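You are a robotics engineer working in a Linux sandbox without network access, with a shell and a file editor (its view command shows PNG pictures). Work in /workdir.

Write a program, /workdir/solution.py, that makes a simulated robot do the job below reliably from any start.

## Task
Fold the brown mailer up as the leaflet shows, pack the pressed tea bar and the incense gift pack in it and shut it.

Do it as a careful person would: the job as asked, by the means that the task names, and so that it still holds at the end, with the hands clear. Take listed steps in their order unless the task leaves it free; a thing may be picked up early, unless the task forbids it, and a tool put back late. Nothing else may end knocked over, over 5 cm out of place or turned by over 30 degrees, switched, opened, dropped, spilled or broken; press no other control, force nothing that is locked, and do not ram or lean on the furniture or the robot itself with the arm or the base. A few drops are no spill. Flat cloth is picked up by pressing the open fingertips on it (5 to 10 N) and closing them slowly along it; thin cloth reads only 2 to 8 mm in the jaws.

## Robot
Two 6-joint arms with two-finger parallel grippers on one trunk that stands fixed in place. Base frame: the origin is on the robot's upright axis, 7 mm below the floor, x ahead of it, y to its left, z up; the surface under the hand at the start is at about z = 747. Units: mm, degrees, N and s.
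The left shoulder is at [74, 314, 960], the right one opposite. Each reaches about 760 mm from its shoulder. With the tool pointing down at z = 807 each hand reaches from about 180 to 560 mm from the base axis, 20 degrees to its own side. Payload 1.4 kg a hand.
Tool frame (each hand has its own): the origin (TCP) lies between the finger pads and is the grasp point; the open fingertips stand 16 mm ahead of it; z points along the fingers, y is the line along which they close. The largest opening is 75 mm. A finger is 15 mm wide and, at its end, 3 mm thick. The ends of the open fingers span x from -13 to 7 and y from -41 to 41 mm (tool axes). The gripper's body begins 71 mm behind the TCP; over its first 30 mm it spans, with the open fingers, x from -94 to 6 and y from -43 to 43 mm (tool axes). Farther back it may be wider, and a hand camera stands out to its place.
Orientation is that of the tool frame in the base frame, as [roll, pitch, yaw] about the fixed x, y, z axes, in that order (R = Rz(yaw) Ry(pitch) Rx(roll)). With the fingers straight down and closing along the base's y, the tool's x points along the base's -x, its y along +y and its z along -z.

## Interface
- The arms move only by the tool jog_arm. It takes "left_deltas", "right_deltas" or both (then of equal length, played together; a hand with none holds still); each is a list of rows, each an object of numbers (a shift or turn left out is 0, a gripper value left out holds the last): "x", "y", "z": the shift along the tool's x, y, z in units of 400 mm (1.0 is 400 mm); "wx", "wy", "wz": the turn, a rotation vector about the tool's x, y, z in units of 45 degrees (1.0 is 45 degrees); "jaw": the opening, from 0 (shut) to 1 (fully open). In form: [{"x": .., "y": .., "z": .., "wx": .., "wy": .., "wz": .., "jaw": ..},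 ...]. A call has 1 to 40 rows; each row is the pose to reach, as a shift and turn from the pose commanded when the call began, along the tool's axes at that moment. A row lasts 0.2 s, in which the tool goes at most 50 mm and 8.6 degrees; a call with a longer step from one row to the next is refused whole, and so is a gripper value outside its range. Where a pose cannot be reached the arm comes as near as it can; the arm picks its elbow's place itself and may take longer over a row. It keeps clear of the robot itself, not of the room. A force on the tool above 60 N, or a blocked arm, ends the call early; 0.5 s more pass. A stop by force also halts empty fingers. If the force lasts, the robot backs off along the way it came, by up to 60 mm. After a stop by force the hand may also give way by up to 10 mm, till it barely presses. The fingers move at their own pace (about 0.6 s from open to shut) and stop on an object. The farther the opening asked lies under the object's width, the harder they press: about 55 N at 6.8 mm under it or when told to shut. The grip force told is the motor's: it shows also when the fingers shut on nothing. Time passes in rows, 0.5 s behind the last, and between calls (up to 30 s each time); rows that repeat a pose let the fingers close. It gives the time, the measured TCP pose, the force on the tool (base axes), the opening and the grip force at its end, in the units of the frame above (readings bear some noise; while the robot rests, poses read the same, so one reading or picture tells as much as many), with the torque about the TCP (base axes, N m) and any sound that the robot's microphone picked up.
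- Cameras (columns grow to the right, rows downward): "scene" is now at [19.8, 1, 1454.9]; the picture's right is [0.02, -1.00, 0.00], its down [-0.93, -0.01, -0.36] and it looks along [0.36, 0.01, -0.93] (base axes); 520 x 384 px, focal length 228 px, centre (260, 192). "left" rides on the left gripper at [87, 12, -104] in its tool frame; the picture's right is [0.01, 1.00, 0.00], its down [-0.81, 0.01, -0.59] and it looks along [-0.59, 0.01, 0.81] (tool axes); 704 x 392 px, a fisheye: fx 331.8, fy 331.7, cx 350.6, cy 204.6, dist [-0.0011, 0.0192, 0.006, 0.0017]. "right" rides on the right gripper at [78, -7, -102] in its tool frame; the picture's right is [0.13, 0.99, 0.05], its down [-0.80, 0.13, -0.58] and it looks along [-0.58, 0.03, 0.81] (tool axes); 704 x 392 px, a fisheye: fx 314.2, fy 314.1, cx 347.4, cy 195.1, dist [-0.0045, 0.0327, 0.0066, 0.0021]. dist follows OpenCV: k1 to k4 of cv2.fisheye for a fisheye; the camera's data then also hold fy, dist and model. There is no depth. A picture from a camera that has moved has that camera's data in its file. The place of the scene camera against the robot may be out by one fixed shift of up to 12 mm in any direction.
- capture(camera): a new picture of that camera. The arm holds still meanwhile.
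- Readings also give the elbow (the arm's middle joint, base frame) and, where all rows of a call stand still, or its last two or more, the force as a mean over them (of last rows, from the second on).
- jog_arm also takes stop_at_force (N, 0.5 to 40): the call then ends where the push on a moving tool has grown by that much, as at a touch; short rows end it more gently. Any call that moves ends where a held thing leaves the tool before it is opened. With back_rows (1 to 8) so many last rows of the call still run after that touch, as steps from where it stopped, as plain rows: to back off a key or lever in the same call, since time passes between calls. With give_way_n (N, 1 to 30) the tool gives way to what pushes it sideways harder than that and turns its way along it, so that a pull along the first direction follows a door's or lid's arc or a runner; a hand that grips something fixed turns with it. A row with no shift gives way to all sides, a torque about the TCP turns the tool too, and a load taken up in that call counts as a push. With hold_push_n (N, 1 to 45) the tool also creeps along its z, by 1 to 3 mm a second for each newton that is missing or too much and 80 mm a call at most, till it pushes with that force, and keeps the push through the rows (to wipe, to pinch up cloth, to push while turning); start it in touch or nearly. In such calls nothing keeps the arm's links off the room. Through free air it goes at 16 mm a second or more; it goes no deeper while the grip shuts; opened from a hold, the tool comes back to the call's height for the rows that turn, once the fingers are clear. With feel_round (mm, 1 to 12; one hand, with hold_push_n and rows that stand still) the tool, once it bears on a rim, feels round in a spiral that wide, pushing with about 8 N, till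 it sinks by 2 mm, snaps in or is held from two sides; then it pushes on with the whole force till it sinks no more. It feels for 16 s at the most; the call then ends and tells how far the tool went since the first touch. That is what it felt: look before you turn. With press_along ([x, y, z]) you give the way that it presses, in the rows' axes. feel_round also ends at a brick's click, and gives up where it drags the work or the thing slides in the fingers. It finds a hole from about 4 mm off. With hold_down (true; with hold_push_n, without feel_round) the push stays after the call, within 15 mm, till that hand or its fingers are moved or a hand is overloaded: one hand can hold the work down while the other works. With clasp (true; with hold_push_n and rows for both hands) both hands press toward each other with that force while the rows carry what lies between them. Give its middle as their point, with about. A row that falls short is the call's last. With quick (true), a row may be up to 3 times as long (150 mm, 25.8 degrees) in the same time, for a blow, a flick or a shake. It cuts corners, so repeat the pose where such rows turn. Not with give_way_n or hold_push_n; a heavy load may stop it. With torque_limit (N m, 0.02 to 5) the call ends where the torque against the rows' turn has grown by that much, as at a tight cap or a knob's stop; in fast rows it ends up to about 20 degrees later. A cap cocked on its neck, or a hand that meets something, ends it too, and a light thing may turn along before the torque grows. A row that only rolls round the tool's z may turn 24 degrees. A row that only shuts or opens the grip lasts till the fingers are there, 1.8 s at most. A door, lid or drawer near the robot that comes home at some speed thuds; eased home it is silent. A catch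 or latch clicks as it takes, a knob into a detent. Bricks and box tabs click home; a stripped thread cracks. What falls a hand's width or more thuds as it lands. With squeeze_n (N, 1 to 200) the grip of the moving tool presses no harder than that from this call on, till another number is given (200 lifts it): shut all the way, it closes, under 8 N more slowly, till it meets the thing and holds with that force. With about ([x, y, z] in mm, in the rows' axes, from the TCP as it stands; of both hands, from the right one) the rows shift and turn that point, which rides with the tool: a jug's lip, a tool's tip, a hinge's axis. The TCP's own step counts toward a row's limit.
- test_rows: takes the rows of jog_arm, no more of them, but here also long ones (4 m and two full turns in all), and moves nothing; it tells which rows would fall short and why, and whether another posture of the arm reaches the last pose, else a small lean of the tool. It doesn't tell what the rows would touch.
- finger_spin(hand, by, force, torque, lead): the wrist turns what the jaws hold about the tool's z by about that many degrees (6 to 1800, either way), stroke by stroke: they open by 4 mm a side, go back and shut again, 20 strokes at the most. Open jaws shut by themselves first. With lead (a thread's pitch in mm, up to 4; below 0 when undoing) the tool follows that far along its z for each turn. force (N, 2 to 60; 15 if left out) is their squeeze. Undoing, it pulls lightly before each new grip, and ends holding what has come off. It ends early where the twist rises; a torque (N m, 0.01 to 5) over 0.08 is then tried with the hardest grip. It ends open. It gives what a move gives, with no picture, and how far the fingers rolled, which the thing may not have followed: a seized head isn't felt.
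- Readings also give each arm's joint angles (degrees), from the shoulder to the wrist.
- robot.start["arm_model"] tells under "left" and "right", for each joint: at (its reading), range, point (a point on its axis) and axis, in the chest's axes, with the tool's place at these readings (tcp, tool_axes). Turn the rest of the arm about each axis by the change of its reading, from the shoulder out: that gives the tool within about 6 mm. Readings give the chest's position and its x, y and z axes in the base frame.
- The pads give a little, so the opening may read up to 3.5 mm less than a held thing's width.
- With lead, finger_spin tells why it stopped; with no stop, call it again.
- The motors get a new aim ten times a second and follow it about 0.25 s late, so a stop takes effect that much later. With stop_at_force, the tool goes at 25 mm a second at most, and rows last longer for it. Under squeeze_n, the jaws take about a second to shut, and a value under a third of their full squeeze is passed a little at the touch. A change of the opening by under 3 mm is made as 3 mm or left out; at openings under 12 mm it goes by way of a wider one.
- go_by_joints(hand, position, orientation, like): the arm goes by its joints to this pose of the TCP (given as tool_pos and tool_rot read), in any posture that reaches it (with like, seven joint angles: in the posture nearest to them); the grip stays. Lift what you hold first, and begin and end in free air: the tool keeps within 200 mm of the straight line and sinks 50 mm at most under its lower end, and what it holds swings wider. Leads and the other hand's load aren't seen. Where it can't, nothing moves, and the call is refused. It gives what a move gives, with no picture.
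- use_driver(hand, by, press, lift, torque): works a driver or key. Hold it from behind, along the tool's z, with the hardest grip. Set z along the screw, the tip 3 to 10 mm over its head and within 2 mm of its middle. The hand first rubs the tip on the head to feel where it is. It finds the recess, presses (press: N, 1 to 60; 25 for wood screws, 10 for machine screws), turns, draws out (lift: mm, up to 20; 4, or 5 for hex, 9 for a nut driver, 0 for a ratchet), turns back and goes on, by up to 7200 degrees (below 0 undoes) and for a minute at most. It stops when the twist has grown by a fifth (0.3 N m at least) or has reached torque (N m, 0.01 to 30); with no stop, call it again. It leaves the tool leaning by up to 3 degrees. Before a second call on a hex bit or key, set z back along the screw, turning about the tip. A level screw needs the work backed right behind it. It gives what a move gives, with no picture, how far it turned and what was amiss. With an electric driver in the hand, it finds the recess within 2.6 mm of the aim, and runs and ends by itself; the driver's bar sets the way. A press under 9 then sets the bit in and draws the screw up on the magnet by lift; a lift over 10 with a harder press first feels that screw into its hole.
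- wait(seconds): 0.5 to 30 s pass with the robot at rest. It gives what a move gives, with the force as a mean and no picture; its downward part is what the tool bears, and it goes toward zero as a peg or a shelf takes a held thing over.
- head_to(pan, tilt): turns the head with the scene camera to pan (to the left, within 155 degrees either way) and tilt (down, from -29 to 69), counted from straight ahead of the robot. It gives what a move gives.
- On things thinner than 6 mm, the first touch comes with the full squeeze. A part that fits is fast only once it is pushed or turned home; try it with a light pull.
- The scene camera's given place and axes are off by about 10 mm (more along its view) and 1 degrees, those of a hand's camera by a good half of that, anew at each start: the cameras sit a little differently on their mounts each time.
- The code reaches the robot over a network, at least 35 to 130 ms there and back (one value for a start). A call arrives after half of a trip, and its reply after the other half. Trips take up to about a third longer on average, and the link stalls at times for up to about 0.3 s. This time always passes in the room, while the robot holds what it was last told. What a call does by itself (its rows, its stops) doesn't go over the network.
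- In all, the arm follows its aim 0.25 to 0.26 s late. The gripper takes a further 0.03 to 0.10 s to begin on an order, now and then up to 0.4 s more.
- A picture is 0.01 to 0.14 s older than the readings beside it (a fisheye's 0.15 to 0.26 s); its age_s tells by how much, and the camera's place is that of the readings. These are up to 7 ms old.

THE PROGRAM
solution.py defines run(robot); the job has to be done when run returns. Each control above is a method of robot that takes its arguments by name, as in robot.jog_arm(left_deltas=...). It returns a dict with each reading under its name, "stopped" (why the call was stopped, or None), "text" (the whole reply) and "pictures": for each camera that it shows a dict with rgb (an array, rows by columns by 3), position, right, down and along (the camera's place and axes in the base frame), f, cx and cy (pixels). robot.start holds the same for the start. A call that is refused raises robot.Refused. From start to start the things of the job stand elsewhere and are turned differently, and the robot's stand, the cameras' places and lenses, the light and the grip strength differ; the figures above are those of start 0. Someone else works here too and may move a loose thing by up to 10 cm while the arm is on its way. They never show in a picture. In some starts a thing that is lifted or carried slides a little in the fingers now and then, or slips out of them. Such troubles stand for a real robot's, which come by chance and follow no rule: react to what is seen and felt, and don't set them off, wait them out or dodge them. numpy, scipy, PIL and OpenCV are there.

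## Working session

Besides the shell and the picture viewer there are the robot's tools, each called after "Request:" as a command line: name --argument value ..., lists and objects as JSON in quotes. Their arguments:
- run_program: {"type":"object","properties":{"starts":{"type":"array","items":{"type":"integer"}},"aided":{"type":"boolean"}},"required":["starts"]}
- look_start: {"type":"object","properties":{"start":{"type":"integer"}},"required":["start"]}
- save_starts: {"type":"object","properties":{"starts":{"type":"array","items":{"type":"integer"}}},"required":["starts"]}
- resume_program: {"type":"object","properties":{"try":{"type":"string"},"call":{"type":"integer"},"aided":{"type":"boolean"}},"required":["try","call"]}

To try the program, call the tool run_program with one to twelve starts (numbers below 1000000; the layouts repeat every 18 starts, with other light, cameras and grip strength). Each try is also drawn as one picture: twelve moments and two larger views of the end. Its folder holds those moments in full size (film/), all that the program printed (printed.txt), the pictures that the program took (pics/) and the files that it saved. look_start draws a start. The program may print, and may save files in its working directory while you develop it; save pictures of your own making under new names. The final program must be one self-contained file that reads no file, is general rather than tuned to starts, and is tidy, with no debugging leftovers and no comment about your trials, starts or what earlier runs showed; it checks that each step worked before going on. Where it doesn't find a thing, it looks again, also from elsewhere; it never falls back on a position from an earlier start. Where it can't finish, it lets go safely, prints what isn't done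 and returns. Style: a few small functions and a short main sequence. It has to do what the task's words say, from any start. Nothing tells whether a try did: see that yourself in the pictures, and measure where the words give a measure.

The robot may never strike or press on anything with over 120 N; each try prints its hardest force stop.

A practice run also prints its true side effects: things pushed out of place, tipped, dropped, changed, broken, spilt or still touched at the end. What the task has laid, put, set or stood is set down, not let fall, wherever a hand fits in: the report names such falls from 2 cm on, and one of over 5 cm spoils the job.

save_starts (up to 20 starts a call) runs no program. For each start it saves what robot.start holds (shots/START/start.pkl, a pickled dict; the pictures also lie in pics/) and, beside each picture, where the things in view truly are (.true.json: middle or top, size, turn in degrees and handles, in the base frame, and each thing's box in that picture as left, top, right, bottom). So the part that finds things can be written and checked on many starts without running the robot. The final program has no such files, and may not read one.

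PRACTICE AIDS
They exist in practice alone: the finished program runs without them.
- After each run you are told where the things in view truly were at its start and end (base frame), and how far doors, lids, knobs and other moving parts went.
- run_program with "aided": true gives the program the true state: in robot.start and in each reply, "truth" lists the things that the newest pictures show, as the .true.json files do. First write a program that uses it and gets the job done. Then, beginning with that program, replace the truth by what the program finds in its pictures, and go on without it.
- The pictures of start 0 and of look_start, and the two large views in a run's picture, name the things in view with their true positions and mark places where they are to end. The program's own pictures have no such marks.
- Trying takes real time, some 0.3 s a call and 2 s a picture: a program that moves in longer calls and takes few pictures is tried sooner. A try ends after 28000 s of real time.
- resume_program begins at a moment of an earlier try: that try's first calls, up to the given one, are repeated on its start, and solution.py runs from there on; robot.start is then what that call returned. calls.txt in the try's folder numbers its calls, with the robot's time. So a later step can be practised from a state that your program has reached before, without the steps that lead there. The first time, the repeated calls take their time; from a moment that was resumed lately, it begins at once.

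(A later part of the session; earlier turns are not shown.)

View /workdir/tmp/a.png

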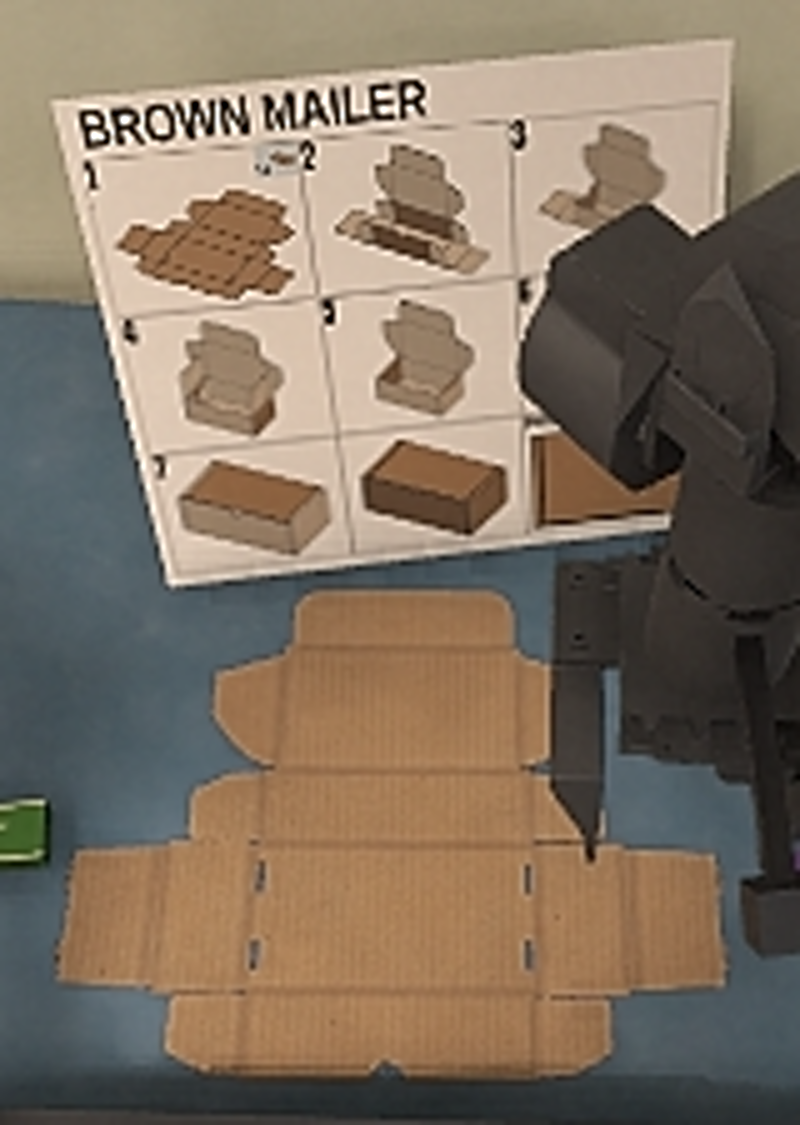

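```bash
cd /workdir; mkdir -p dev; cat > dev/lib0.py <<'E'
import numpy as np, cv2, pickle, time
from scipy.spatial.transform import Rotation as Rot
np.set_printoptions(precision=1, suppress=True, linewidth=200)
A = lambda *v: np.array(v, float)
def unit(v): return np.asarray(v, float) / np.linalg.norm(v)
def rv(v): return Rot.from_rotvec(v, degrees=True).as_matrix()
def torv(R): return Rot.from_matrix(R).as_rotvec(degrees=True)
def eul(e): return Rot.from_euler('xyz', e, degrees=True).as_matrix()
def frame(z, x):
    z = unit(z); x = unit(np.asarray(x, float) - z * np.dot(x, z))
    return np.c_[x, np.cross(z, x), z]
DOWN = frame([0, 0, -1], [-1, 0, 0])
class Bot:
    def __init__(s, robot):
        s.r = robot; s.last = robot.start; s.log = []; s.n = 0
        s.cmd = {h: s.pose(h) for h in ('left', 'right')}
    def pose(s, h): return np.array(s.last[h + '_tool_pos']), eul(s.last[h + '_tool_rot'])
    def show(s, h, tag=''):
        p, R = s.pose(h); c, C = s.cmd[h]
        print(tag, h, 't', s.last['clock'], 'cmd', c, 'err', p - c, torv(R @ C.T), 'F', s.last[h + '_force'], 'gap', s.last[h + '_finger_gap'], 'q', s.last[h + '_joint angles'], s.last['stopped'])
    def move(s, speed=30, turn=7, hold=0, **kw):
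        tg = {h: kw.pop(h) for h in ('left', 'right') if h in kw}
        n = 1
        for h, (p, R, j) in tg.items():
            c, C = s.cmd[h]
            n = max(n, int(np.ceil(np.linalg.norm(p - c) / speed)), int(np.ceil(np.linalg.norm(torv(C.T @ R)) / turn)))
        n = min(n, 40 - hold)
        for h, (p, R, j) in tg.items():
            c, C = s.cmd[h]; d = C.T @ (p - c) / 400; w = torv(C.T @ R) / 45
            rows = []
            for i in range(n + hold):
                f = min(1, (i + 1) / n)
                row = dict(zip(('x', 'y', 'z', 'wx', 'wy', 'wz'), map(float, np.r_[d, w] * f)))
                if j is not None: row['jaw'] = j / 75
                rows.append(row)
            kw[h + '_deltas'] = rows
        s.last = s.r.jog_arm(**kw)
        for h, (p, R, j) in tg.items():
            s.cmd[h] = (np.array(p, float), R); s.show(h)
        return s.last
    def snap(s, cam):
        r = s.r.capture(camera=cam)
        s.log.append(r); pickle.dump(s.log, open('log.pkl', 'wb'))
        return r
E
cat > dev/e1.py <<'E'
def run(robot):
    b = Bot(robot)
    print([a for a in dir(robot) if not a.startswith('_')])
    b.move(left=(A(300,400,950),DOWN,75), right=(A(330,30,900),DOWN,75))
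    print(b.last['text']); print(b.last.keys(), b.last['pictures'].keys())
    r=b.snap('right'); print(r['text'], r.keys())
    for y in (-20, 60, 140):
        for z in (900, 990):
            R = frame([0.45,0,-0.9],[-1,0,0])
            b.move(right=(A(490,y,z-30),R,75))
            b.snap('right')
    b.move(right=(A(330,-60,850),DOWN,75)); b.snap('right')
    b.move(right=(A(300,-400,950),DOWN,75)); b.snap('scene')
E
cat dev/lib0.py dev/e1.py > solution.py
```

```text
(no output)
```

Request:
run_program --starts '[0]' --aided true

```text
start 0: the program ran to its end; ended at 15 s after 18 calls; force stops 0; side effects: none; picture: runs/003_start0/film.png
truly, at the start (base frame, mm): brown mailer middle [326.0, 63.0, 749.0], turned -89.0 degrees; pressed tea bar middle [373.0, 350.0, 755.0], turned -83.0 degrees; brown mailer inside top [330.0, 63.0, 750.0], turned -89.0 degrees; incense gift pack middle [337.0, -251.0, 755.0], turned 53.0 degrees; brown mailer right front ear middle [247.0, -58.0, 749.0], turned to -0.0 degrees (shut 90.0, open 0.0); brown mailer right wall top middle [330.0, -98.0, 749.0], turned to 0.0 degrees (shut 90.0, open 0.0); brown mailer right outer wall middle [329.0, -65.0, 749.0], turned to -0.0 degrees (shut 90.0, open 0.0); brown mailer right inner wall middle [331.0, -130.0, 749.0], turned to 0.0 degrees (shut 90.0, open 0.0); brown mailer front wall middle [243.0, 61.0, 749.0], turned to 0.0 degrees (shut 90.0, open 0.0); brown mailer right back ear middle [411.0, -54.0, 749.0], turned to 0.0 degrees (shut 90.0, open 0.0); brown mailer back wall middle [410.0, 65.0, 749.0], turned to -0.0 degrees (shut 90.0, open 0.0); brown mailer right lid wing middle [495.0, -42.0, 749.0], turned to 0.0 degrees (shut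 90.0, open 0.0); brown mailer left front ear middle [242.0, 180.0, 749.0], turned to -0.0 degrees (shut 90.0, open 0.0); brown mailer left inner wall middle [322.0, 256.0, 749.0], turned to 0.0 degrees (shut 90.0, open 0.0); brown mailer lid middle [492.0, 67.0, 749.0], turned to -0.0 degrees (shut 90.0, open 0.0); brown mailer left outer wall middle [323.0, 191.0, 749.0], turned to -0.0 degrees (shut 90.0, open 0.0)
truly, at the end (base frame, mm): brown mailer middle [326.0, 63.0, 749.0], turned -89.0 degrees; pressed tea bar middle [373.0, 350.0, 755.0], turned -83.0 degrees; brown mailer inside top [330.0, 63.0, 750.0], turned -89.0 degrees; incense gift pack middle [337.0, -251.0, 755.0], turned 53.0 degrees; brown mailer left inner wall middle [322.0, 256.0, 749.0], turned to 0.0 degrees (shut 90.0, open 0.0); brown mailer left wall top middle [323.0, 224.0, 749.0], turned to 0.0 degrees (shut 90.0, open 0.0); brown mailer left outer wall middle [323.0, 191.0, 749.0], turned to -0.0 degrees (shut 90.0, open 0.0); brown mailer left front ear middle [242.0, 180.0, 749.0], turned to -0.0 degrees (shut 90.0, open 0.0); brown mailer left back ear middle [406.0, 183.0, 749.0], turned to 0.0 degrees (shut 90.0, open 0.0); brown mailer left lid wing middle [490.0, 175.0, 749.0], turned to 0.0 degrees (shut 90.0, open 0.0); brown mailer right inner wall middle [331.0, -130.0, 749.0], turned to 0.0 degrees (shut 90.0, open 0.0); brown mailer right wall top middle [330.0, -98.0, 749.0], turned to 0.0 degrees (shut 90.0, open 0.0); brown mailer front wall middle [243.0, 61.0, 749.0], turned to 0.0 degrees (shut 90.0, open 0.0); brown mailer back wall middle [410.0, 65.0, 749.0], turned to -0.0 degrees (shut 90.0, open 0.0); brown mailer right outer wall middle [329.0, -65.0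, 749.0], turned to -0.0 degrees (shut 90.0, open 0.0); brown mailer lid middle [492.0, 67.0, 749.0], turned to -0.0 degrees (shut 90.0, open 0.0)
truly, parts that move: brown mailer right front ear turns from 90 (shut) to 0 (open) degrees: -0 at the start, -0 to -0 on the way, -0 at the end; brown mailer right wall top turns from 90 (shut) to 0 (open) degrees: 0 at the start, 0 to 0 on the way, 0 at the end; brown mailer right outer wall turns from 90 (shut) to 0 (open) degrees: -0 at the start, -0 to -0 on the way, -0 at the end; brown mailer right inner wall turns from 90 (shut) to 0 (open) degrees: 0 at the start, 0 to 0 on the way, 0 at the end; brown mailer front wall turns from 90 (shut) to 0 (open) degrees: 0 at the start, 0 to 0 on the way, 0 at the end; brown mailer right back ear turns from 90 (shut) to 0 (open) degrees: 0 at the start, 0 to 0 on the way, 0 at the end; brown mailer back wall turns from 90 (shut) to 0 (open) degrees: -0 at the start, -0 to -0 on the way, -0 at the end; brown mailer right lid wing turns from 90 (shut) to 0 (open) degrees: 0 at the start, 0 to 0 on the way, 0 at the end
08, -0.06]
left_finger_gap: 75.0
left_gripper_force: 0.1
left_joint angles: [-19.7, 7.4, 0.0, 103.6, 69.5, 90.2, -19.7]
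left_elbow: [111.1, 317.9, 1222.1]
right_tool_pos: [329.2, 26.2, 903.7]
right_tool_rot: [-179.8, 0.1, 179.9]
right_force: [-2.4, -3.6, -0.9]
right_torque: [-0.02, 0.03, 0.05]
right_finger_gap: 75.0
right_gripper_force: 0.1
right_joint angles: [46.3, 43.1, 0.0, 62.6, 74.4, 90.3, 46.3]
right_elbow: [198.7, -154.9, 1152.9]
left joints allow a turn about the tool's z of: [100.0, -140.0]
right joints allow a turn about the tool's z of: [70.0, -170.0]
chest position: [-0.0, 0.1, 960.0]
chest axes: [[1.0, 0.0, 0.0], [0.0, 1.0, 0.0], [0.0, 0.0, 1.0]]
head pan, tilt: [0.9, 68.8]
dict_keys(['stopped', 'text', 'clock', 'left_tool_pos', 'left_tool_rot', 'left_force', 'left_torque', 'left_finger_gap', 'left_gripper_force', 'left_joint angles', 'left_elbow', 'right_tool_pos', 'right_tool_rot', 'right_force', 'right_torque', 'right_finger_gap', 'right_gripper_force', 'right_joint angles', 'right_elbow', "left joints allow a turn about the tool's z of", "right joints allow a turn about the tool's z of", 'chest position', 'chest axes', 'head pan, tilt', 'truth', 'pictures']) dict_keys([])
taken dict_keys(['stopped', 'text', 'taken', 'truth', 'pictures'])
 right t 3.7 cmd [490. -20. 870.] err [-1.5  4.2  8.2] [ 0.8 -0.2  0. ] F [0.3, 0.3, 1.0] gap 75.0 q [35.7, 44.5, 0.0, 67.0, 45.8, 104.6, 32.9] None
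 right t 5.0 cmd [490. -20. 960.] err [-1.6  2.6  3.2] [ 0.7 -0.1 -0.1] F [-3.6, -2.9, -2.3] gap 75.0 q [35.5, 45.3, 0.0, 46.0, 66.0, 104.6, 32.8] None
 right t 6.7 cmd [490.  60. 870.] err [ 0.3 -0.3  4.1] [0.3 0.1 0.1] F [-5.0, -4.0, -1.0] gap 75.0 q [42.2, 65.2, 0.0, 29.2, 65.2, 107.2, 39.0] None
 right t 7.6 cmd [490.  60. 960.] err [  0.3  -0.6 -65.2] [ 0.5 -0.1  0.2] F [-0.1, -0.8, -0.3] gap 75.0 q [42.2, 69.2, 0.0, 16.4, 73.6, 107.2, 38.9] None
 right t 8.5 cmd [490. 140. 870.] err [ -2.6 -76.2  13.8] [-0.   0.3  0.5] F [-0.5, -0.3, 0.5] gap 75.0 q [42.7, 70.8, 0.0, 15.6, 73.5, 107.3, 39.2] None
 right t 9.4 cmd [490. 140. 960.] err [ -2.  -75.8 -74.2] [0.2 0.1 0.5] F [-0.4, -0.4, 0.1] gap 75.0 q [42.8, 70.9, 0.0, 15.1, 73.7, 107.3, 39.2] None
 right t 12.2 cmd [330. -60. 850.] err [ -2.  -73.6 -79.2] [-0.5  0.1 -0.2] F [3.2, 1.2, -1.5] gap 75.0 q [28.3, 33.8, 0.0, 111.8, 34.7, 90.4, 28.5] None
 right t 15.3 cmd [ 300. -400.  950.] err [ -3.9 -73.7 -79.1] [-0.5 -0.1 -0.3] F [-1.9, 1.2, -0.5] gap 75.0 q [-31.6, 17.0, 0.0, 110.4, 52.2, 90.4, -31.4] None
```

```bash
cd /workdir; ls -R runs/003_start0; cat runs/003_start0/calls.txt | cut -c1-300; head -c 2500 runs/003_start0/printed.txt
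```

```text
runs/003_start0:
calls.txt
film
film.png
log.pkl
pics
printed.txt
solution.py

runs/003_start0/film:
00_0s.png
01_0s.png
02_5s.png
03_5s.png
04_5s.png
05_12s.png
06_12s.png
07_15s.png
08_15s.png
09_15s.png
10_15s.png
11_15s.png

runs/003_start0/pics:
000_left.json
000_left.png
000_right.json
000_right.png
000_scene.json
000_scene.png
002_right.json
002_right.png
004_right.json
004_right.png
006_right.json
006_right.png
009_right.json
009_right.png
011_right.json
011_right.png
013_right.json
013_right.png
015_right.json
015_right.png
018_right.json
018_right.png
020_scene.json
020_scene.png
1 1.8 s jog_arm
2 1.9 s capture
3 3.7 s jog_arm
4 3.8 s capture
5 5.0 s jog_arm
6 5.1 s capture
7 6.7 s jog_arm
8 6.8 s capture
9 7.6 s jog_arm
10 7.7 s capture
11 8.5 s jog_arm
12 8.6 s capture
13 9.4 s jog_arm
14 9.5 s capture
15 12.2 s jog_arm
16 12.2 s capture
17 15.3 s jog_arm
18 15.3 s capture
['Refused', 'start']
 left t 1.8 cmd [300. 400. 950.] err [-0.1  2.2 -0.2] [0.  0.6 0. ] F [2.3, 0.6, 0.9] gap 75.0 q [-19.7, 7.4, 0.0, 103.6, 69.5, 90.2, -19.7] None
 right t 1.8 cmd [330.  30. 900.] err [-0.8 -3.8  3.7] [-0.2 -0.1 -0.1] F [-2.4, -3.6, -0.9] gap 75.0 q [46.3, 43.1, 0.0, 62.6, 74.4, 90.3, 46.3] None
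clock: 1.8
left_tool_pos: [299.9, 402.2, 949.8]
left_tool_rot: [180.0, -0.6, -180.0]
left_force: [2.3, 0.6, 0.9]
left_torque: [0.0, 0.08, -0.06]
left_finger_gap: 75.0
left_gripper_force: 0.1
left_joint angles: [-19.7, 7.4, 0.0, 103.6, 69.5, 90.2, -19.7]
left_elbow: [111.1, 317.9, 1222.1]
right_tool_pos: [329.2, 26.2, 903.7]
right_tool_rot: [-179.8, 0.1, 179.9]
right_force: [-2.4, -3.6, -0.9]
right_torque: [-0.02, 0.03, 0.05]
right_finger_gap: 75.0
right_gripper_force: 0.1
right_joint angles: [46.3, 43.1, 0.0, 62.6, 74.4, 90.3, 46.3]
right_elbow: [198.7, -154.9, 1152.9]
left joints allow a turn about the tool's z of: [100.0, -140.0]
right joints allow a turn about the tool's z of: [70.0, -170.0]
chest position: [-0.0, 0.1, 960.0]
chest axes: [[1.0, 0.0, 0.0], [0.0, 1.0, 0.0], [0.0, 0.0, 1.0]]
head pan, tilt: [0.9, 68.8]
dict_keys(['stopped', 'text', 'clock', 'left_tool_pos', 'left_tool_rot', 'left_force', 'left_torque', 'left_finger_gap', 'left_gripper_force', 'left_joint angles', 'left_elbow', 'right_tool_pos', 'right_tool_rot', 'right_force', 'right_torque', 'right_finger_gap', 'right_gripper_force', 'right_joint angles', 'right_elbow', "left joints allow a turn about the tool's z of", "right joints allow a turn about the tool's z of", 'chest position', 'chest axes', 'head pan, tilt', 'truth', 'pictures']) dict_keys([])
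taken dict_keys(['stopped', 'text', 'taken', 'truth', 'pictures'])
 right t 3.7 cmd [490. -20. 870.] err [-1.5  4.2  8.2] [ 0.8 -0.2  0. ] F [0.3, 0.3, 1.0] gap 75.0 q [35.7, 44.5, 0.0, 67.0, 45.8, 104.6, 32.9] None
 right t 5.0 cmd [490. -20. 960.] err [-1.6  2.6  3.2] [ 0.7 -0.1 -0.1] F [-3.6, -2.9, -2.3] gap 75.0 q [35.5, 45.3, 0.0, 46.0, 66.0, 104.6, 32.8] None
 right t 6.7 cmd [490.  60. 870.] err [ 0.3 -0.3  4.1] [0.3 0.1 0.1] F [-5.0, -4.0, -1.0] gap 75.0 q [42.2, 65.2, 0.0, 29.2, 65.2, 107.2, 39.0] None
 right t 7.6 cmd [490.  60. 960.] err [  0.3  -0.6 -65.2] [ 0.5 -0.1  0.2] F [-0.1, -0.8, -0.3] gap 75.0 q [42.2, 69.2, 0.0, 16.4, 73.6, 107.2, 38.9] None
 right t 8.5 cmd [490. 140. 870.] err [ -2.6 -76.2  13.8] [-0.   0.3  0.5] F [-0.5, -0.3, 0.5] gap 75.0 q [42.7, 70.8, 0.0, 15.6, 73.5, 107.3, 39.2] None
 right t 9.4 
```

View /workdir/runs/003_start0/film.png

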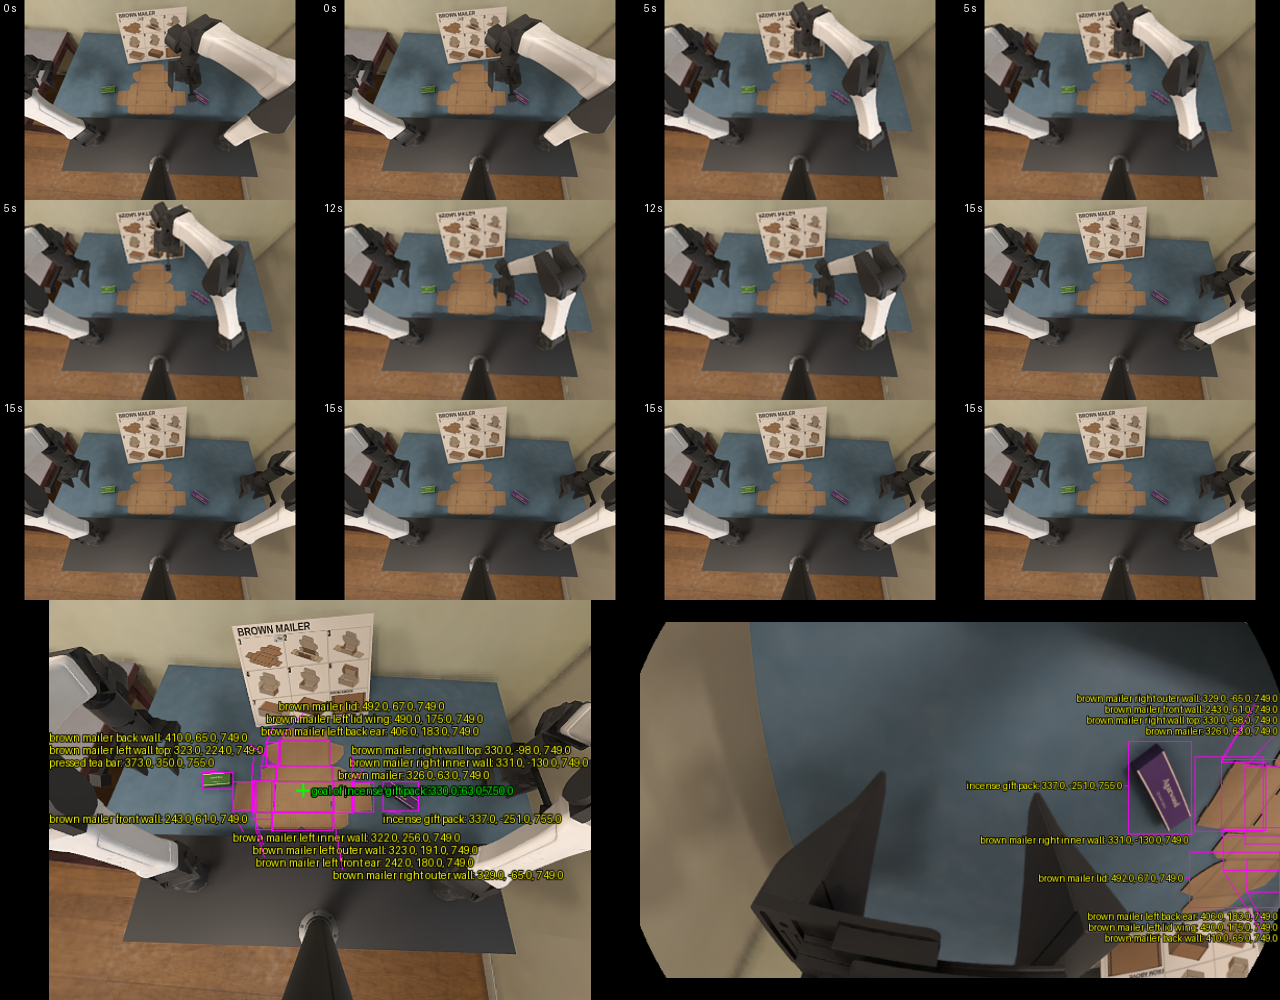

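```bash
cd /workdir; python3 -c "
import cv2,numpy as np
L=[cv2.imread(f'runs/003_start0/pics/{n}_right.png')[::-1,::-1] for n in ['002','004','006','009','013','015']]
cv2.imwrite('tmp/a.png',np.vstack([np.hstack(L[i:i+2]) for i in (0,2,4)]))
cv2.imwrite('tmp/b.png',cv2.resize(L[4][:,100:650],None,fx=3,fy=3,interpolation=cv2.INTER_CUBIC))
"
```

```text
(no output)
```

View /workdir/tmp/a.png

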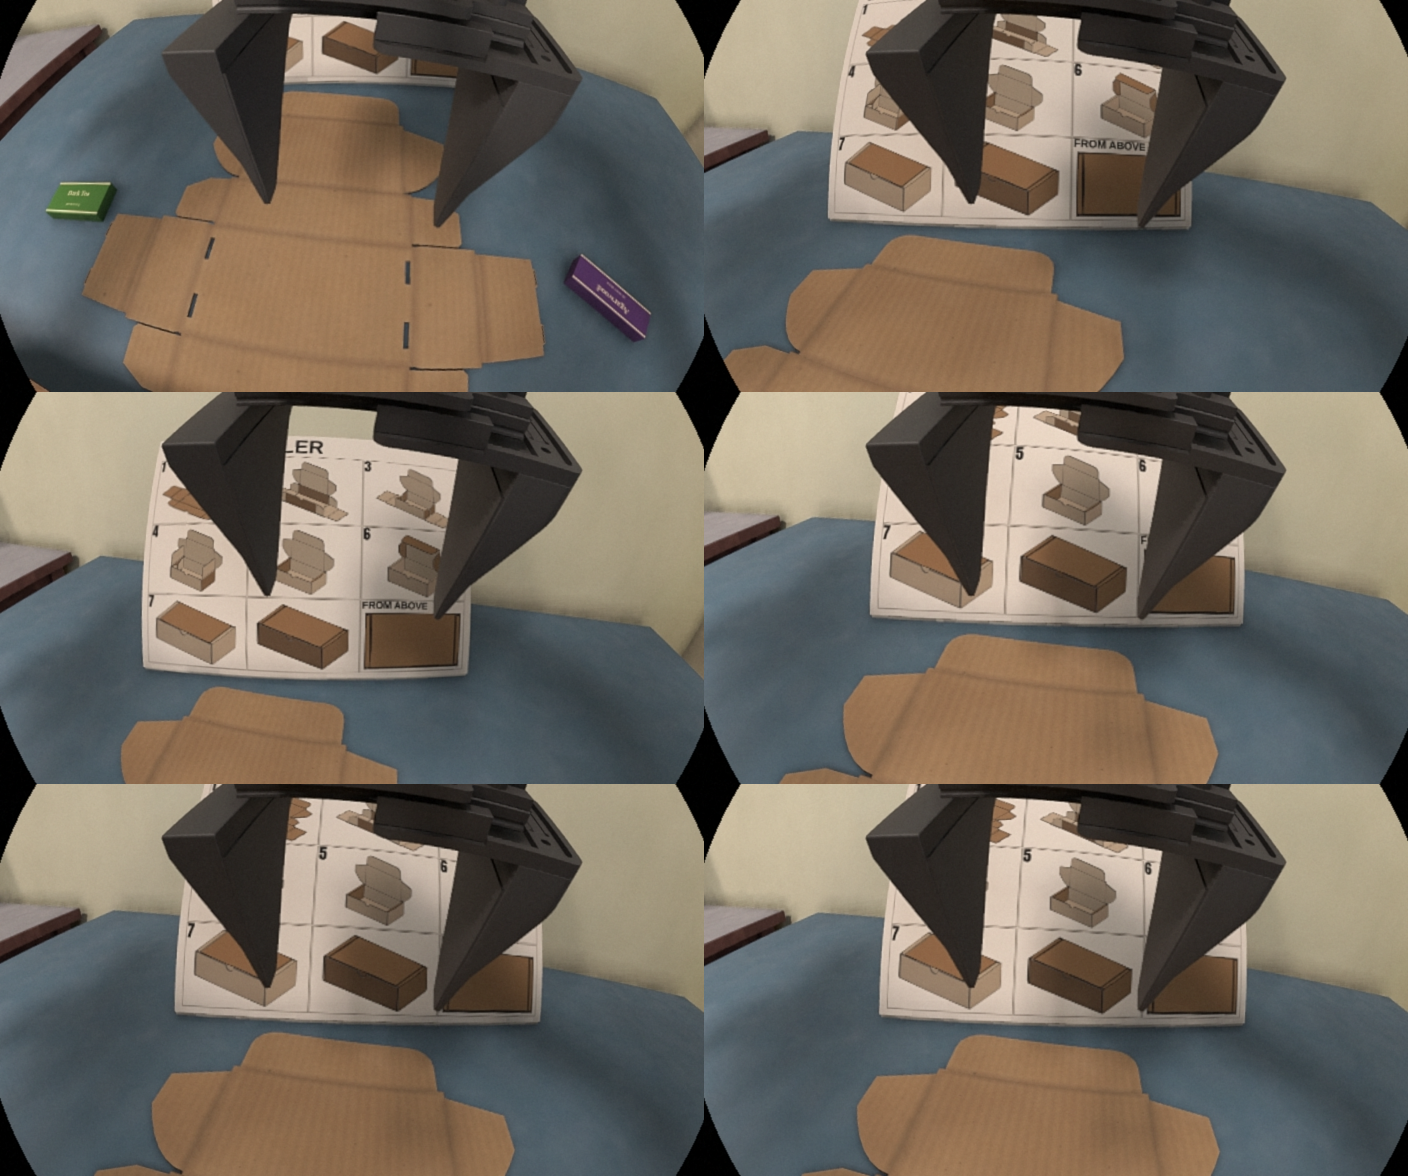

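View /workdir/tmp/b.png

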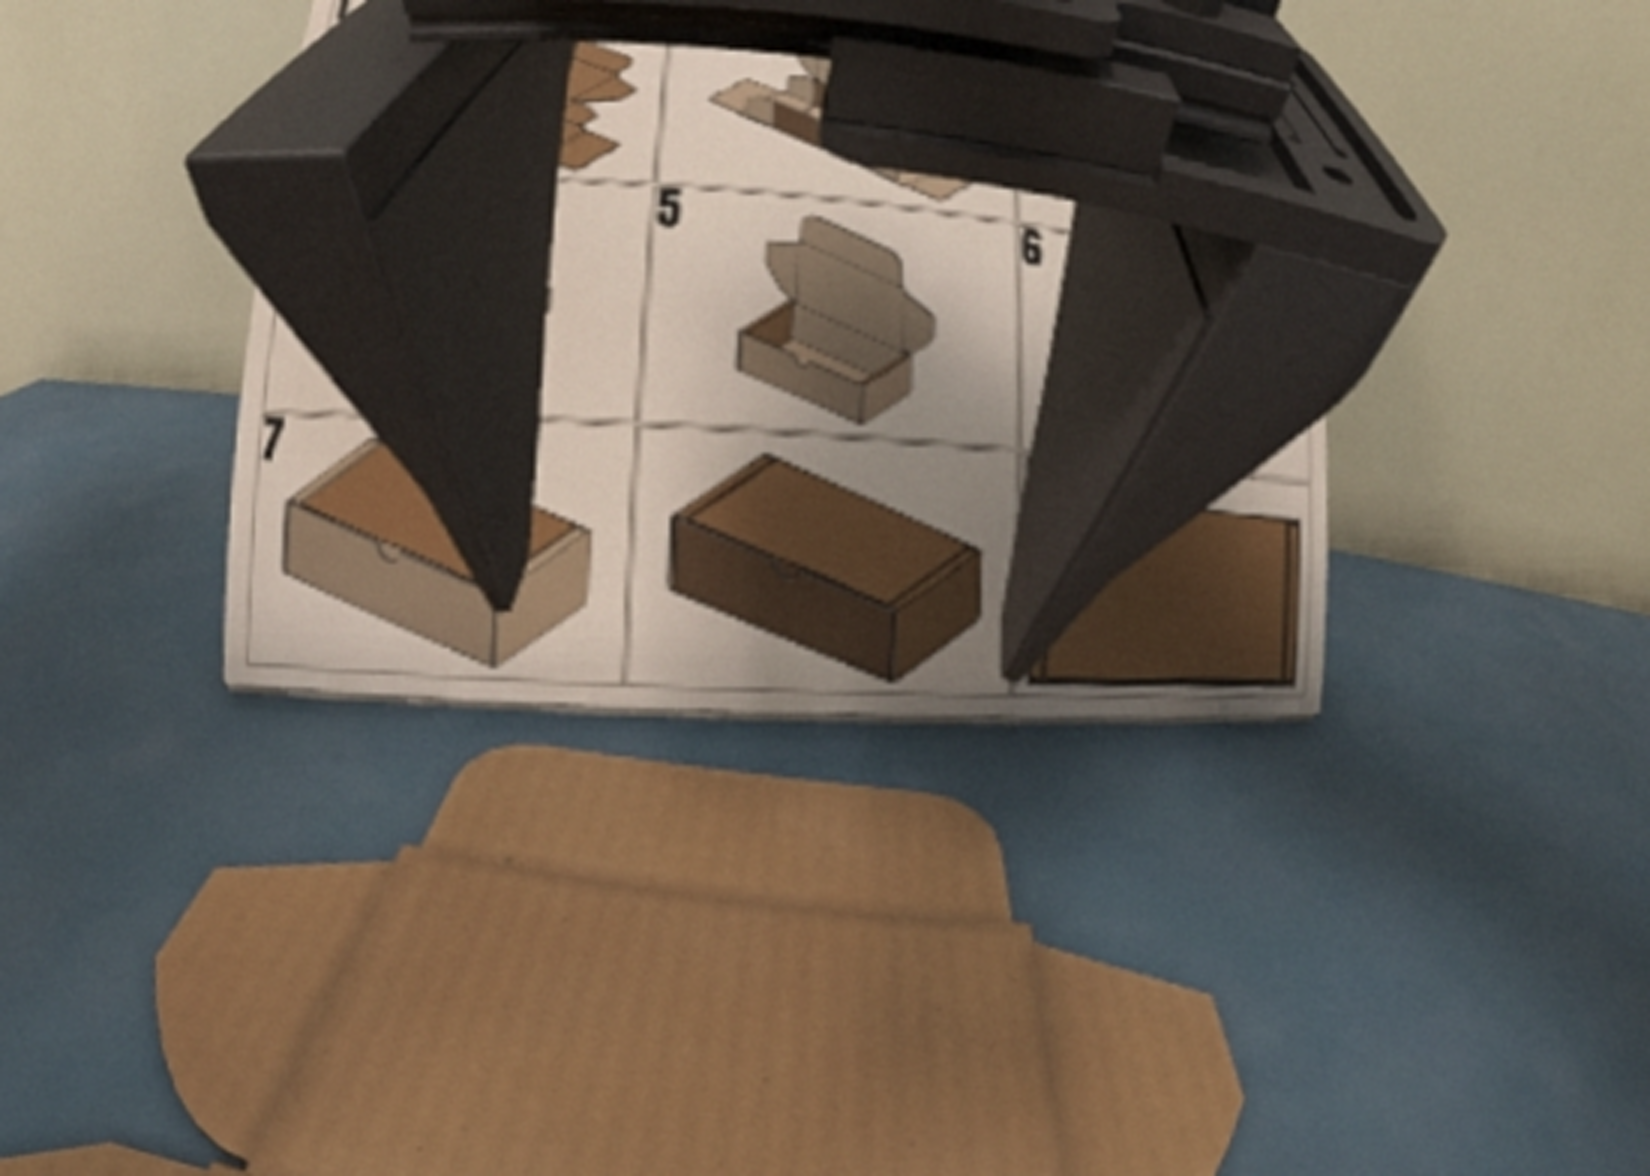

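```bash
cd /workdir; cat > tmp/k.py <<'E'
import pickle,numpy as np
from scipy.spatial.transform import Rotation as Rot
np.set_printoptions(precision=3, suppress=True, linewidth=200)
for i in (0,1,5):
  s=pickle.load(open(f'shots/{i}/start.pkl','rb'))
  for h in ('left','right'):
    m=s['arm_model'][h]
    q=np.array([0,0,0,90,90,90,0.])
    T=np.eye(4);out=[]
    for k in range(7):
        if k==2: continue
        a=np.array(m['axis'][k]);p=np.array(m['point'][k])
        out.append(np.r_[T[:3,:3]@p+T[:3,3],T[:3,:3]@a])
        R=Rot.from_rotvec(a*np.radians(q[k]-m['at'][k])).as_matrix()
        S=np.eye(4);S[:3,:3]=R;S[:3,3]=p-R@p;T=T@S
    print(h);print(np.array(out));print(T[:3,:3]@m['tcp']+T[:3,3]);print(T[:3,:3]@np.array(m['tool_axes']).T)
E
python3 tmp/k.py
```

```text
left
[[ 60.    300.    -40.9     0.      0.     -1.   ]
 [ 79.942 299.971   0.      0.      1.      0.   ]
 [ 79.994 300.033 264.045   0.      1.     -0.   ]
 [325.027 299.923 324.01    0.      1.     -0.   ]
 [364.491 299.941 249.993   1.     -0.     -0.   ]
 [325.008 299.949 214.702   0.      0.      1.   ]]
[280.988 299.95   83.761]
[[-1.  0. -0.]
 [ 0.  1. -0.]
 [ 0.  0. -1.]]
right
[[  60.    -300.     -40.9      0.       0.       1.   ]
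 [  80.047 -299.964    0.      -0.       1.       0.   ]
 [  80.026 -299.951  263.993   -0.       1.      -0.   ]
 [ 325.068 -299.982  323.967   -0.       1.      -0.   ]
 [ 364.53  -300.002  250.015   -1.      -0.       0.   ]
 [ 325.014 -299.986  214.666   -0.       0.      -1.   ]]
[ 280.982 -299.987   83.643]
[[-1. -0. -0.]
 [-0.  1.  0.]
 [ 0.  0. -1.]]
left
[[ 60.    300.    -40.9     0.      0.     -1.   ]
 [ 80.049 299.963   0.      0.      1.      0.   ]
 [ 79.995 300.001 263.979   0.      1.     -0.   ]
 [325.019 299.951 323.994   0.      1.     -0.   ]
 [364.534 300.003 249.987   1.     -0.     -0.   ]
 [325.032 300.06  214.694   0.     -0.      1.   ]]
[280.949 300.035  83.719]
[[-1. -0. -0.]
 [ 0.  1.  0.]
 [ 0.  0. -1.]]
right
[[  60.    -300.     -40.9      0.       0.       1.   ]
 [  79.969 -299.941    0.      -0.       1.       0.   ]
 [  79.956 -299.967  264.023   -0.       1.      -0.   ]
 [ 324.979 -299.96   324.043   -0.       1.      -0.   ]
 [ 364.481 -299.98   249.994   -1.      -0.      -0.   ]
 [ 324.958 -300.02   214.74    -0.       0.      -1.   ]]
[ 280.971 -299.989   83.728]
[[-1.  0. -0.]
 [ 0.  1.  0.]
 [ 0.  0. -1.]]
left
[[ 60.    300.    -40.9     0.      0.     -1.   ]
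 [ 79.946 299.972   0.     -0.      1.      0.   ]
 [ 80.067 299.978 263.982  -0.      1.     -0.   ]
 [325.023 300.033 323.998  -0.      1.      0.   ]
 [364.494 299.981 250.011   1.      0.     -0.   ]
 [325.019 300.062 214.696   0.     -0.      1.   ]]
[280.996 299.997  83.734]
[[-1. -0. -0.]
 [-0.  1.  0.]
 [ 0.  0. -1.]]
right
[[  60.    -300.     -40.9      0.       0.       1.   ]
 [  79.997 -299.979    0.       0.       1.       0.   ]
 [  80.017 -299.979  264.032    0.       1.       0.   ]
 [ 324.929 -299.965  324.05     0.       1.      -0.   ]
 [ 364.464 -300.046  250.004   -1.       0.      -0.   ]
 [ 324.991 -300.063  214.748    0.       0.      -1.   ]]
[ 280.929 -299.974   83.697]
[[-1. -0.  0.]
 [-0.  1.  0.]
 [-0.  0. -1.]]
```

```bash
cd /workdir; cat > dev/lib0.py <<'E'
import numpy as np, cv2, pickle, time
from scipy.spatial.transform import Rotation as Rot
np.set_printoptions(precision=1, suppress=True, linewidth=200)
A = lambda *v: np.array(v, float)
X, Y, Z = np.eye(3)
def unit(v): return np.asarray(v, float) / np.linalg.norm(v)
def rv(v): return Rot.from_rotvec(v, degrees=True).as_matrix()
def torv(R): return Rot.from_matrix(R).as_rotvec(degrees=True)
def eul(e): return Rot.from_euler('xyz', e, degrees=True).as_matrix()
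def cosd(a): return np.cos(np.radians(a))
def sind(a): return np.sin(np.radians(a))
def frame(z, x):
    z = unit(z); x = unit(np.asarray(x, float) - z * np.dot(x, z))
    return np.c_[x, np.cross(z, x), z]
DOWN = frame([0, 0, -1], [-1, 0, 0])
SIDE = {'left': 1, 'right': -1}
LIM = np.array([[-148, 173], [-88, 118], [16, 175], [-88, 88], [2, 178], [-118, 118.]])
def ik(h, p, R):
    s = SIDE[h]
    w = p - 44 * R[:, 0] - 166.3 * R[:, 2] - A(60, 300 * s, 960)
    a = np.degrees(np.arctan2(w[1], w[0]))
    ph, ps, ch = Rot.from_matrix(rv(-a * Z) @ R @ DOWN.T).as_euler('YXZ', degrees=True)
    r, z = np.hypot(w[0], w[1]) - 20 + 74 * sind(ph), w[2] + 74 * cosd(ph)
    d = np.hypot(r, z); L1, L2 = 264., 252.24
    c = (d * d - L1 * L1 - L2 * L2) / (2 * L1 * L2)
    e = np.degrees(np.arccos(min(c, 1))) - max(0, c - 1) * 300
    q2 = np.degrees(np.arctan2(r, z) - np.arctan2(L2 * sind(max(e,0)), L1 + L2 * cosd(max(e,0))))
    q3 = e + 13.76
    return A(-s * a, q2, q3, ph + 180 - q2 - q3, 90 + s * ps, s * ch)
def margin(h, p, R):
    q = ik(h, p, R)
    return min((q - LIM[:, 0]).min(), (LIM[:, 1] - q).min())
SHORT = {'front wall':'F','back wall':'B','lid':'Lid','tuck flap':'Tk'}
for _s in ('left','right'):
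    for _n,_k in (('front ear','fe'),('back ear','be'),('outer wall','o'),('wall top','t'),('inner wall','i'),('lid wing','w')): SHORT[_s+' '+_n]=_s[0].upper()+_k
class Bot:
    def __init__(s, robot):
        s.r = robot; s.last = robot.start; s.log = []; s.n = 0; s.T = {}
        if 'left_tool_pos' not in s.last: s.last = robot.wait(seconds=0.5); s.n += 1
        s.cmd = {h: s.pose(h) for h in ('left', 'right')}
        s.truth(s.last)
    def truth(s, r):
        for t in r.get('truth', []): s.T[t['name']] = t
        return ' '.join('%s=%.0f' % (SHORT[t['name'][13:]], t['now']) for t in sorted(r.get('truth', []), key=lambda t: t['name']) if 'now' in t and abs(t['now']) > .5) + ''.join(' M%s %.0f t%s' % (t['centre'], t['yaw'], t['tilt']) for t in r.get('truth', []) if t['name'] == 'brown mailer')
    def pose(s, h): return np.array(s.last[h + '_tool_pos']), eul(s.last[h + '_tool_rot'])
    def show(s, h, tag=''):
        p, R = s.pose(h); c, C = s.cmd[h]
        print(s.n, tag, h[0], 'cmd', c, 'err', p - c, torv(R @ C.T), 'F', s.last[h + '_force'], 'gap', s.last[h + '_finger_gap'], s.last['stopped'] or '', s.last.get('sound', ''))
    def move(s, speed=30, turn=7, hold=0, **kw):
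        tg = {h: kw.pop(h) for h in ('left', 'right') if h in kw}
        tg = {h: (v if isinstance(v, list) else [v]) for h, v in tg.items()}
        rows = {h: [] for h in tg}; cur = dict(s.cmd)
        for k in range(max(map(len, tg.values()))):
            n = 1
            for h in tg:
                p, R, j = tg[h][min(k, len(tg[h]) - 1)]; c, C = cur[h]
                n = max(n, int(np.ceil(np.linalg.norm(p - c) / speed)), int(np.ceil(np.linalg.norm(torv(C.T @ R)) / turn)))
            for h in tg:
                p, R, j = tg[h][min(k, len(tg[h]) - 1)]; c, C = cur[h]
                for i in range(1, n + 1): rows[h].append((c + (p - c) * i / n, C @ rv(torv(C.T @ R) * i / n), j))
                cur[h] = p, R
        for h in tg:
            rows[h] += rows[h][-1:] * hold
            for p, R, j in rows[h]:
                if margin(h, p, R) < 0: raise RuntimeError('unreachable %s %s %s' % (h, p, ik(h, p, R)))
        for k in range(0, len(rows[h]), 40):
            for h in tg:
                c, C = s.cmd[h]; out = []
                for p, R, j in rows[h][k:k + 40]:
                    row = dict(zip(('x', 'y', 'z', 'wx', 'wy', 'wz'), map(float, np.r_[C.T @ (p - c) / 400, torv(C.T @ R) / 45])))
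                    if j is not None: row['jaw'] = j / 75
                    out.append(row)
                kw[h + '_deltas'] = out; s.cmd[h] = p, R
            s.last = s.r.jog_arm(**kw); s.n += 1
        for h in tg: s.show(h)
        print('      ', s.truth(s.last))
        ex = [l for l in s.last['text'].split('\n') if not l.startswith(('left_','right_','left joints','right joints','chest','head','clock'))]
        if ex: print('      ', ex)
        return s.last
    def sync(s, h, p=None, R=None):
        if p is None: p, R = s.pose(h)
        s.last = s.r.go_by_joints(hand=h, position=list(map(float, p)), orientation=list(map(float, Rot.from_matrix(R).as_euler('xyz', degrees=True)))); s.n += 1
        s.cmd[h] = p, R; s.show(h, 'sync')
    def snap(s, cam):
        r = s.r.capture(camera=cam); s.n += 1
        print(s.n, 'snap', len(s.log), cam, s.truth(r))
        s.log.append(dict(r, state={k: v for k, v in s.last.items() if k != 'pictures'})); pickle.dump(s.log, open('log.pkl', 'wb'))
        return r
    def mailer(s):
        m = s.T['brown mailer']; s.O = A(*m['centre'][:2], m['foot_top_z'][0]); s.M = rv(Z * m['yaw'])
    def W(s, *p): return s.O + s.M @ A(*p)
E
cat > dev/e2.py <<'E'
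def run(robot):
    b = Bot(robot); b.mailer(); W = b.W
    b.move(left=(A(300,400,950),DOWN,0), right=(A(330,0,950),DOWN,75))
    for y,z in ((70,960),(130,960),(30,960),(120,900)):
        R = frame([0.9,0.3,-0.3],[0,0,-1])
        b.move(right=(A(600,y,z),R,75))
        b.snap('right')
    b.move(right=[(A(400,-100,900),DOWN,75),(A(330,-300,900),DOWN,75)])
    b.snap('scene')
    b.move(left=(W(-40,0,100),DOWN,0))
    b.snap('left')
    b.move(left=(W(-40,0,40),DOWN,0))
    for z in range(35,-6,-5):
        b.move(left=(W(-40,0,z),DOWN,0),hold=2)
    b.snap('left')
    R = rv(b.M@Y*25)@DOWN
    tip = lambda p,R,y=0: p-R@A(0,y,16)
    b.move(right=(tip(W(240,0,40),R,-37.5),R,75))
    b.snap('right')
    for z in range(20,-11,-5):
        b.move(right=(tip(W(240,0,z),R,-37.5),R,75),hold=2)
    b.snap('right')
    for u in range(235,199,-5):
        b.move(right=(tip(W(u,0,-6),R,-37.5),R,75),hold=2)
    b.snap('right')
    for z in range(0,31,5):
        b.move(right=(tip(W(200,0,z),R,-37.5),R,75),hold=2)
    b.snap('right')
    b.snap('left')
E
cat dev/lib0.py dev/e2.py > solution.py
```

```text
(no output)
```

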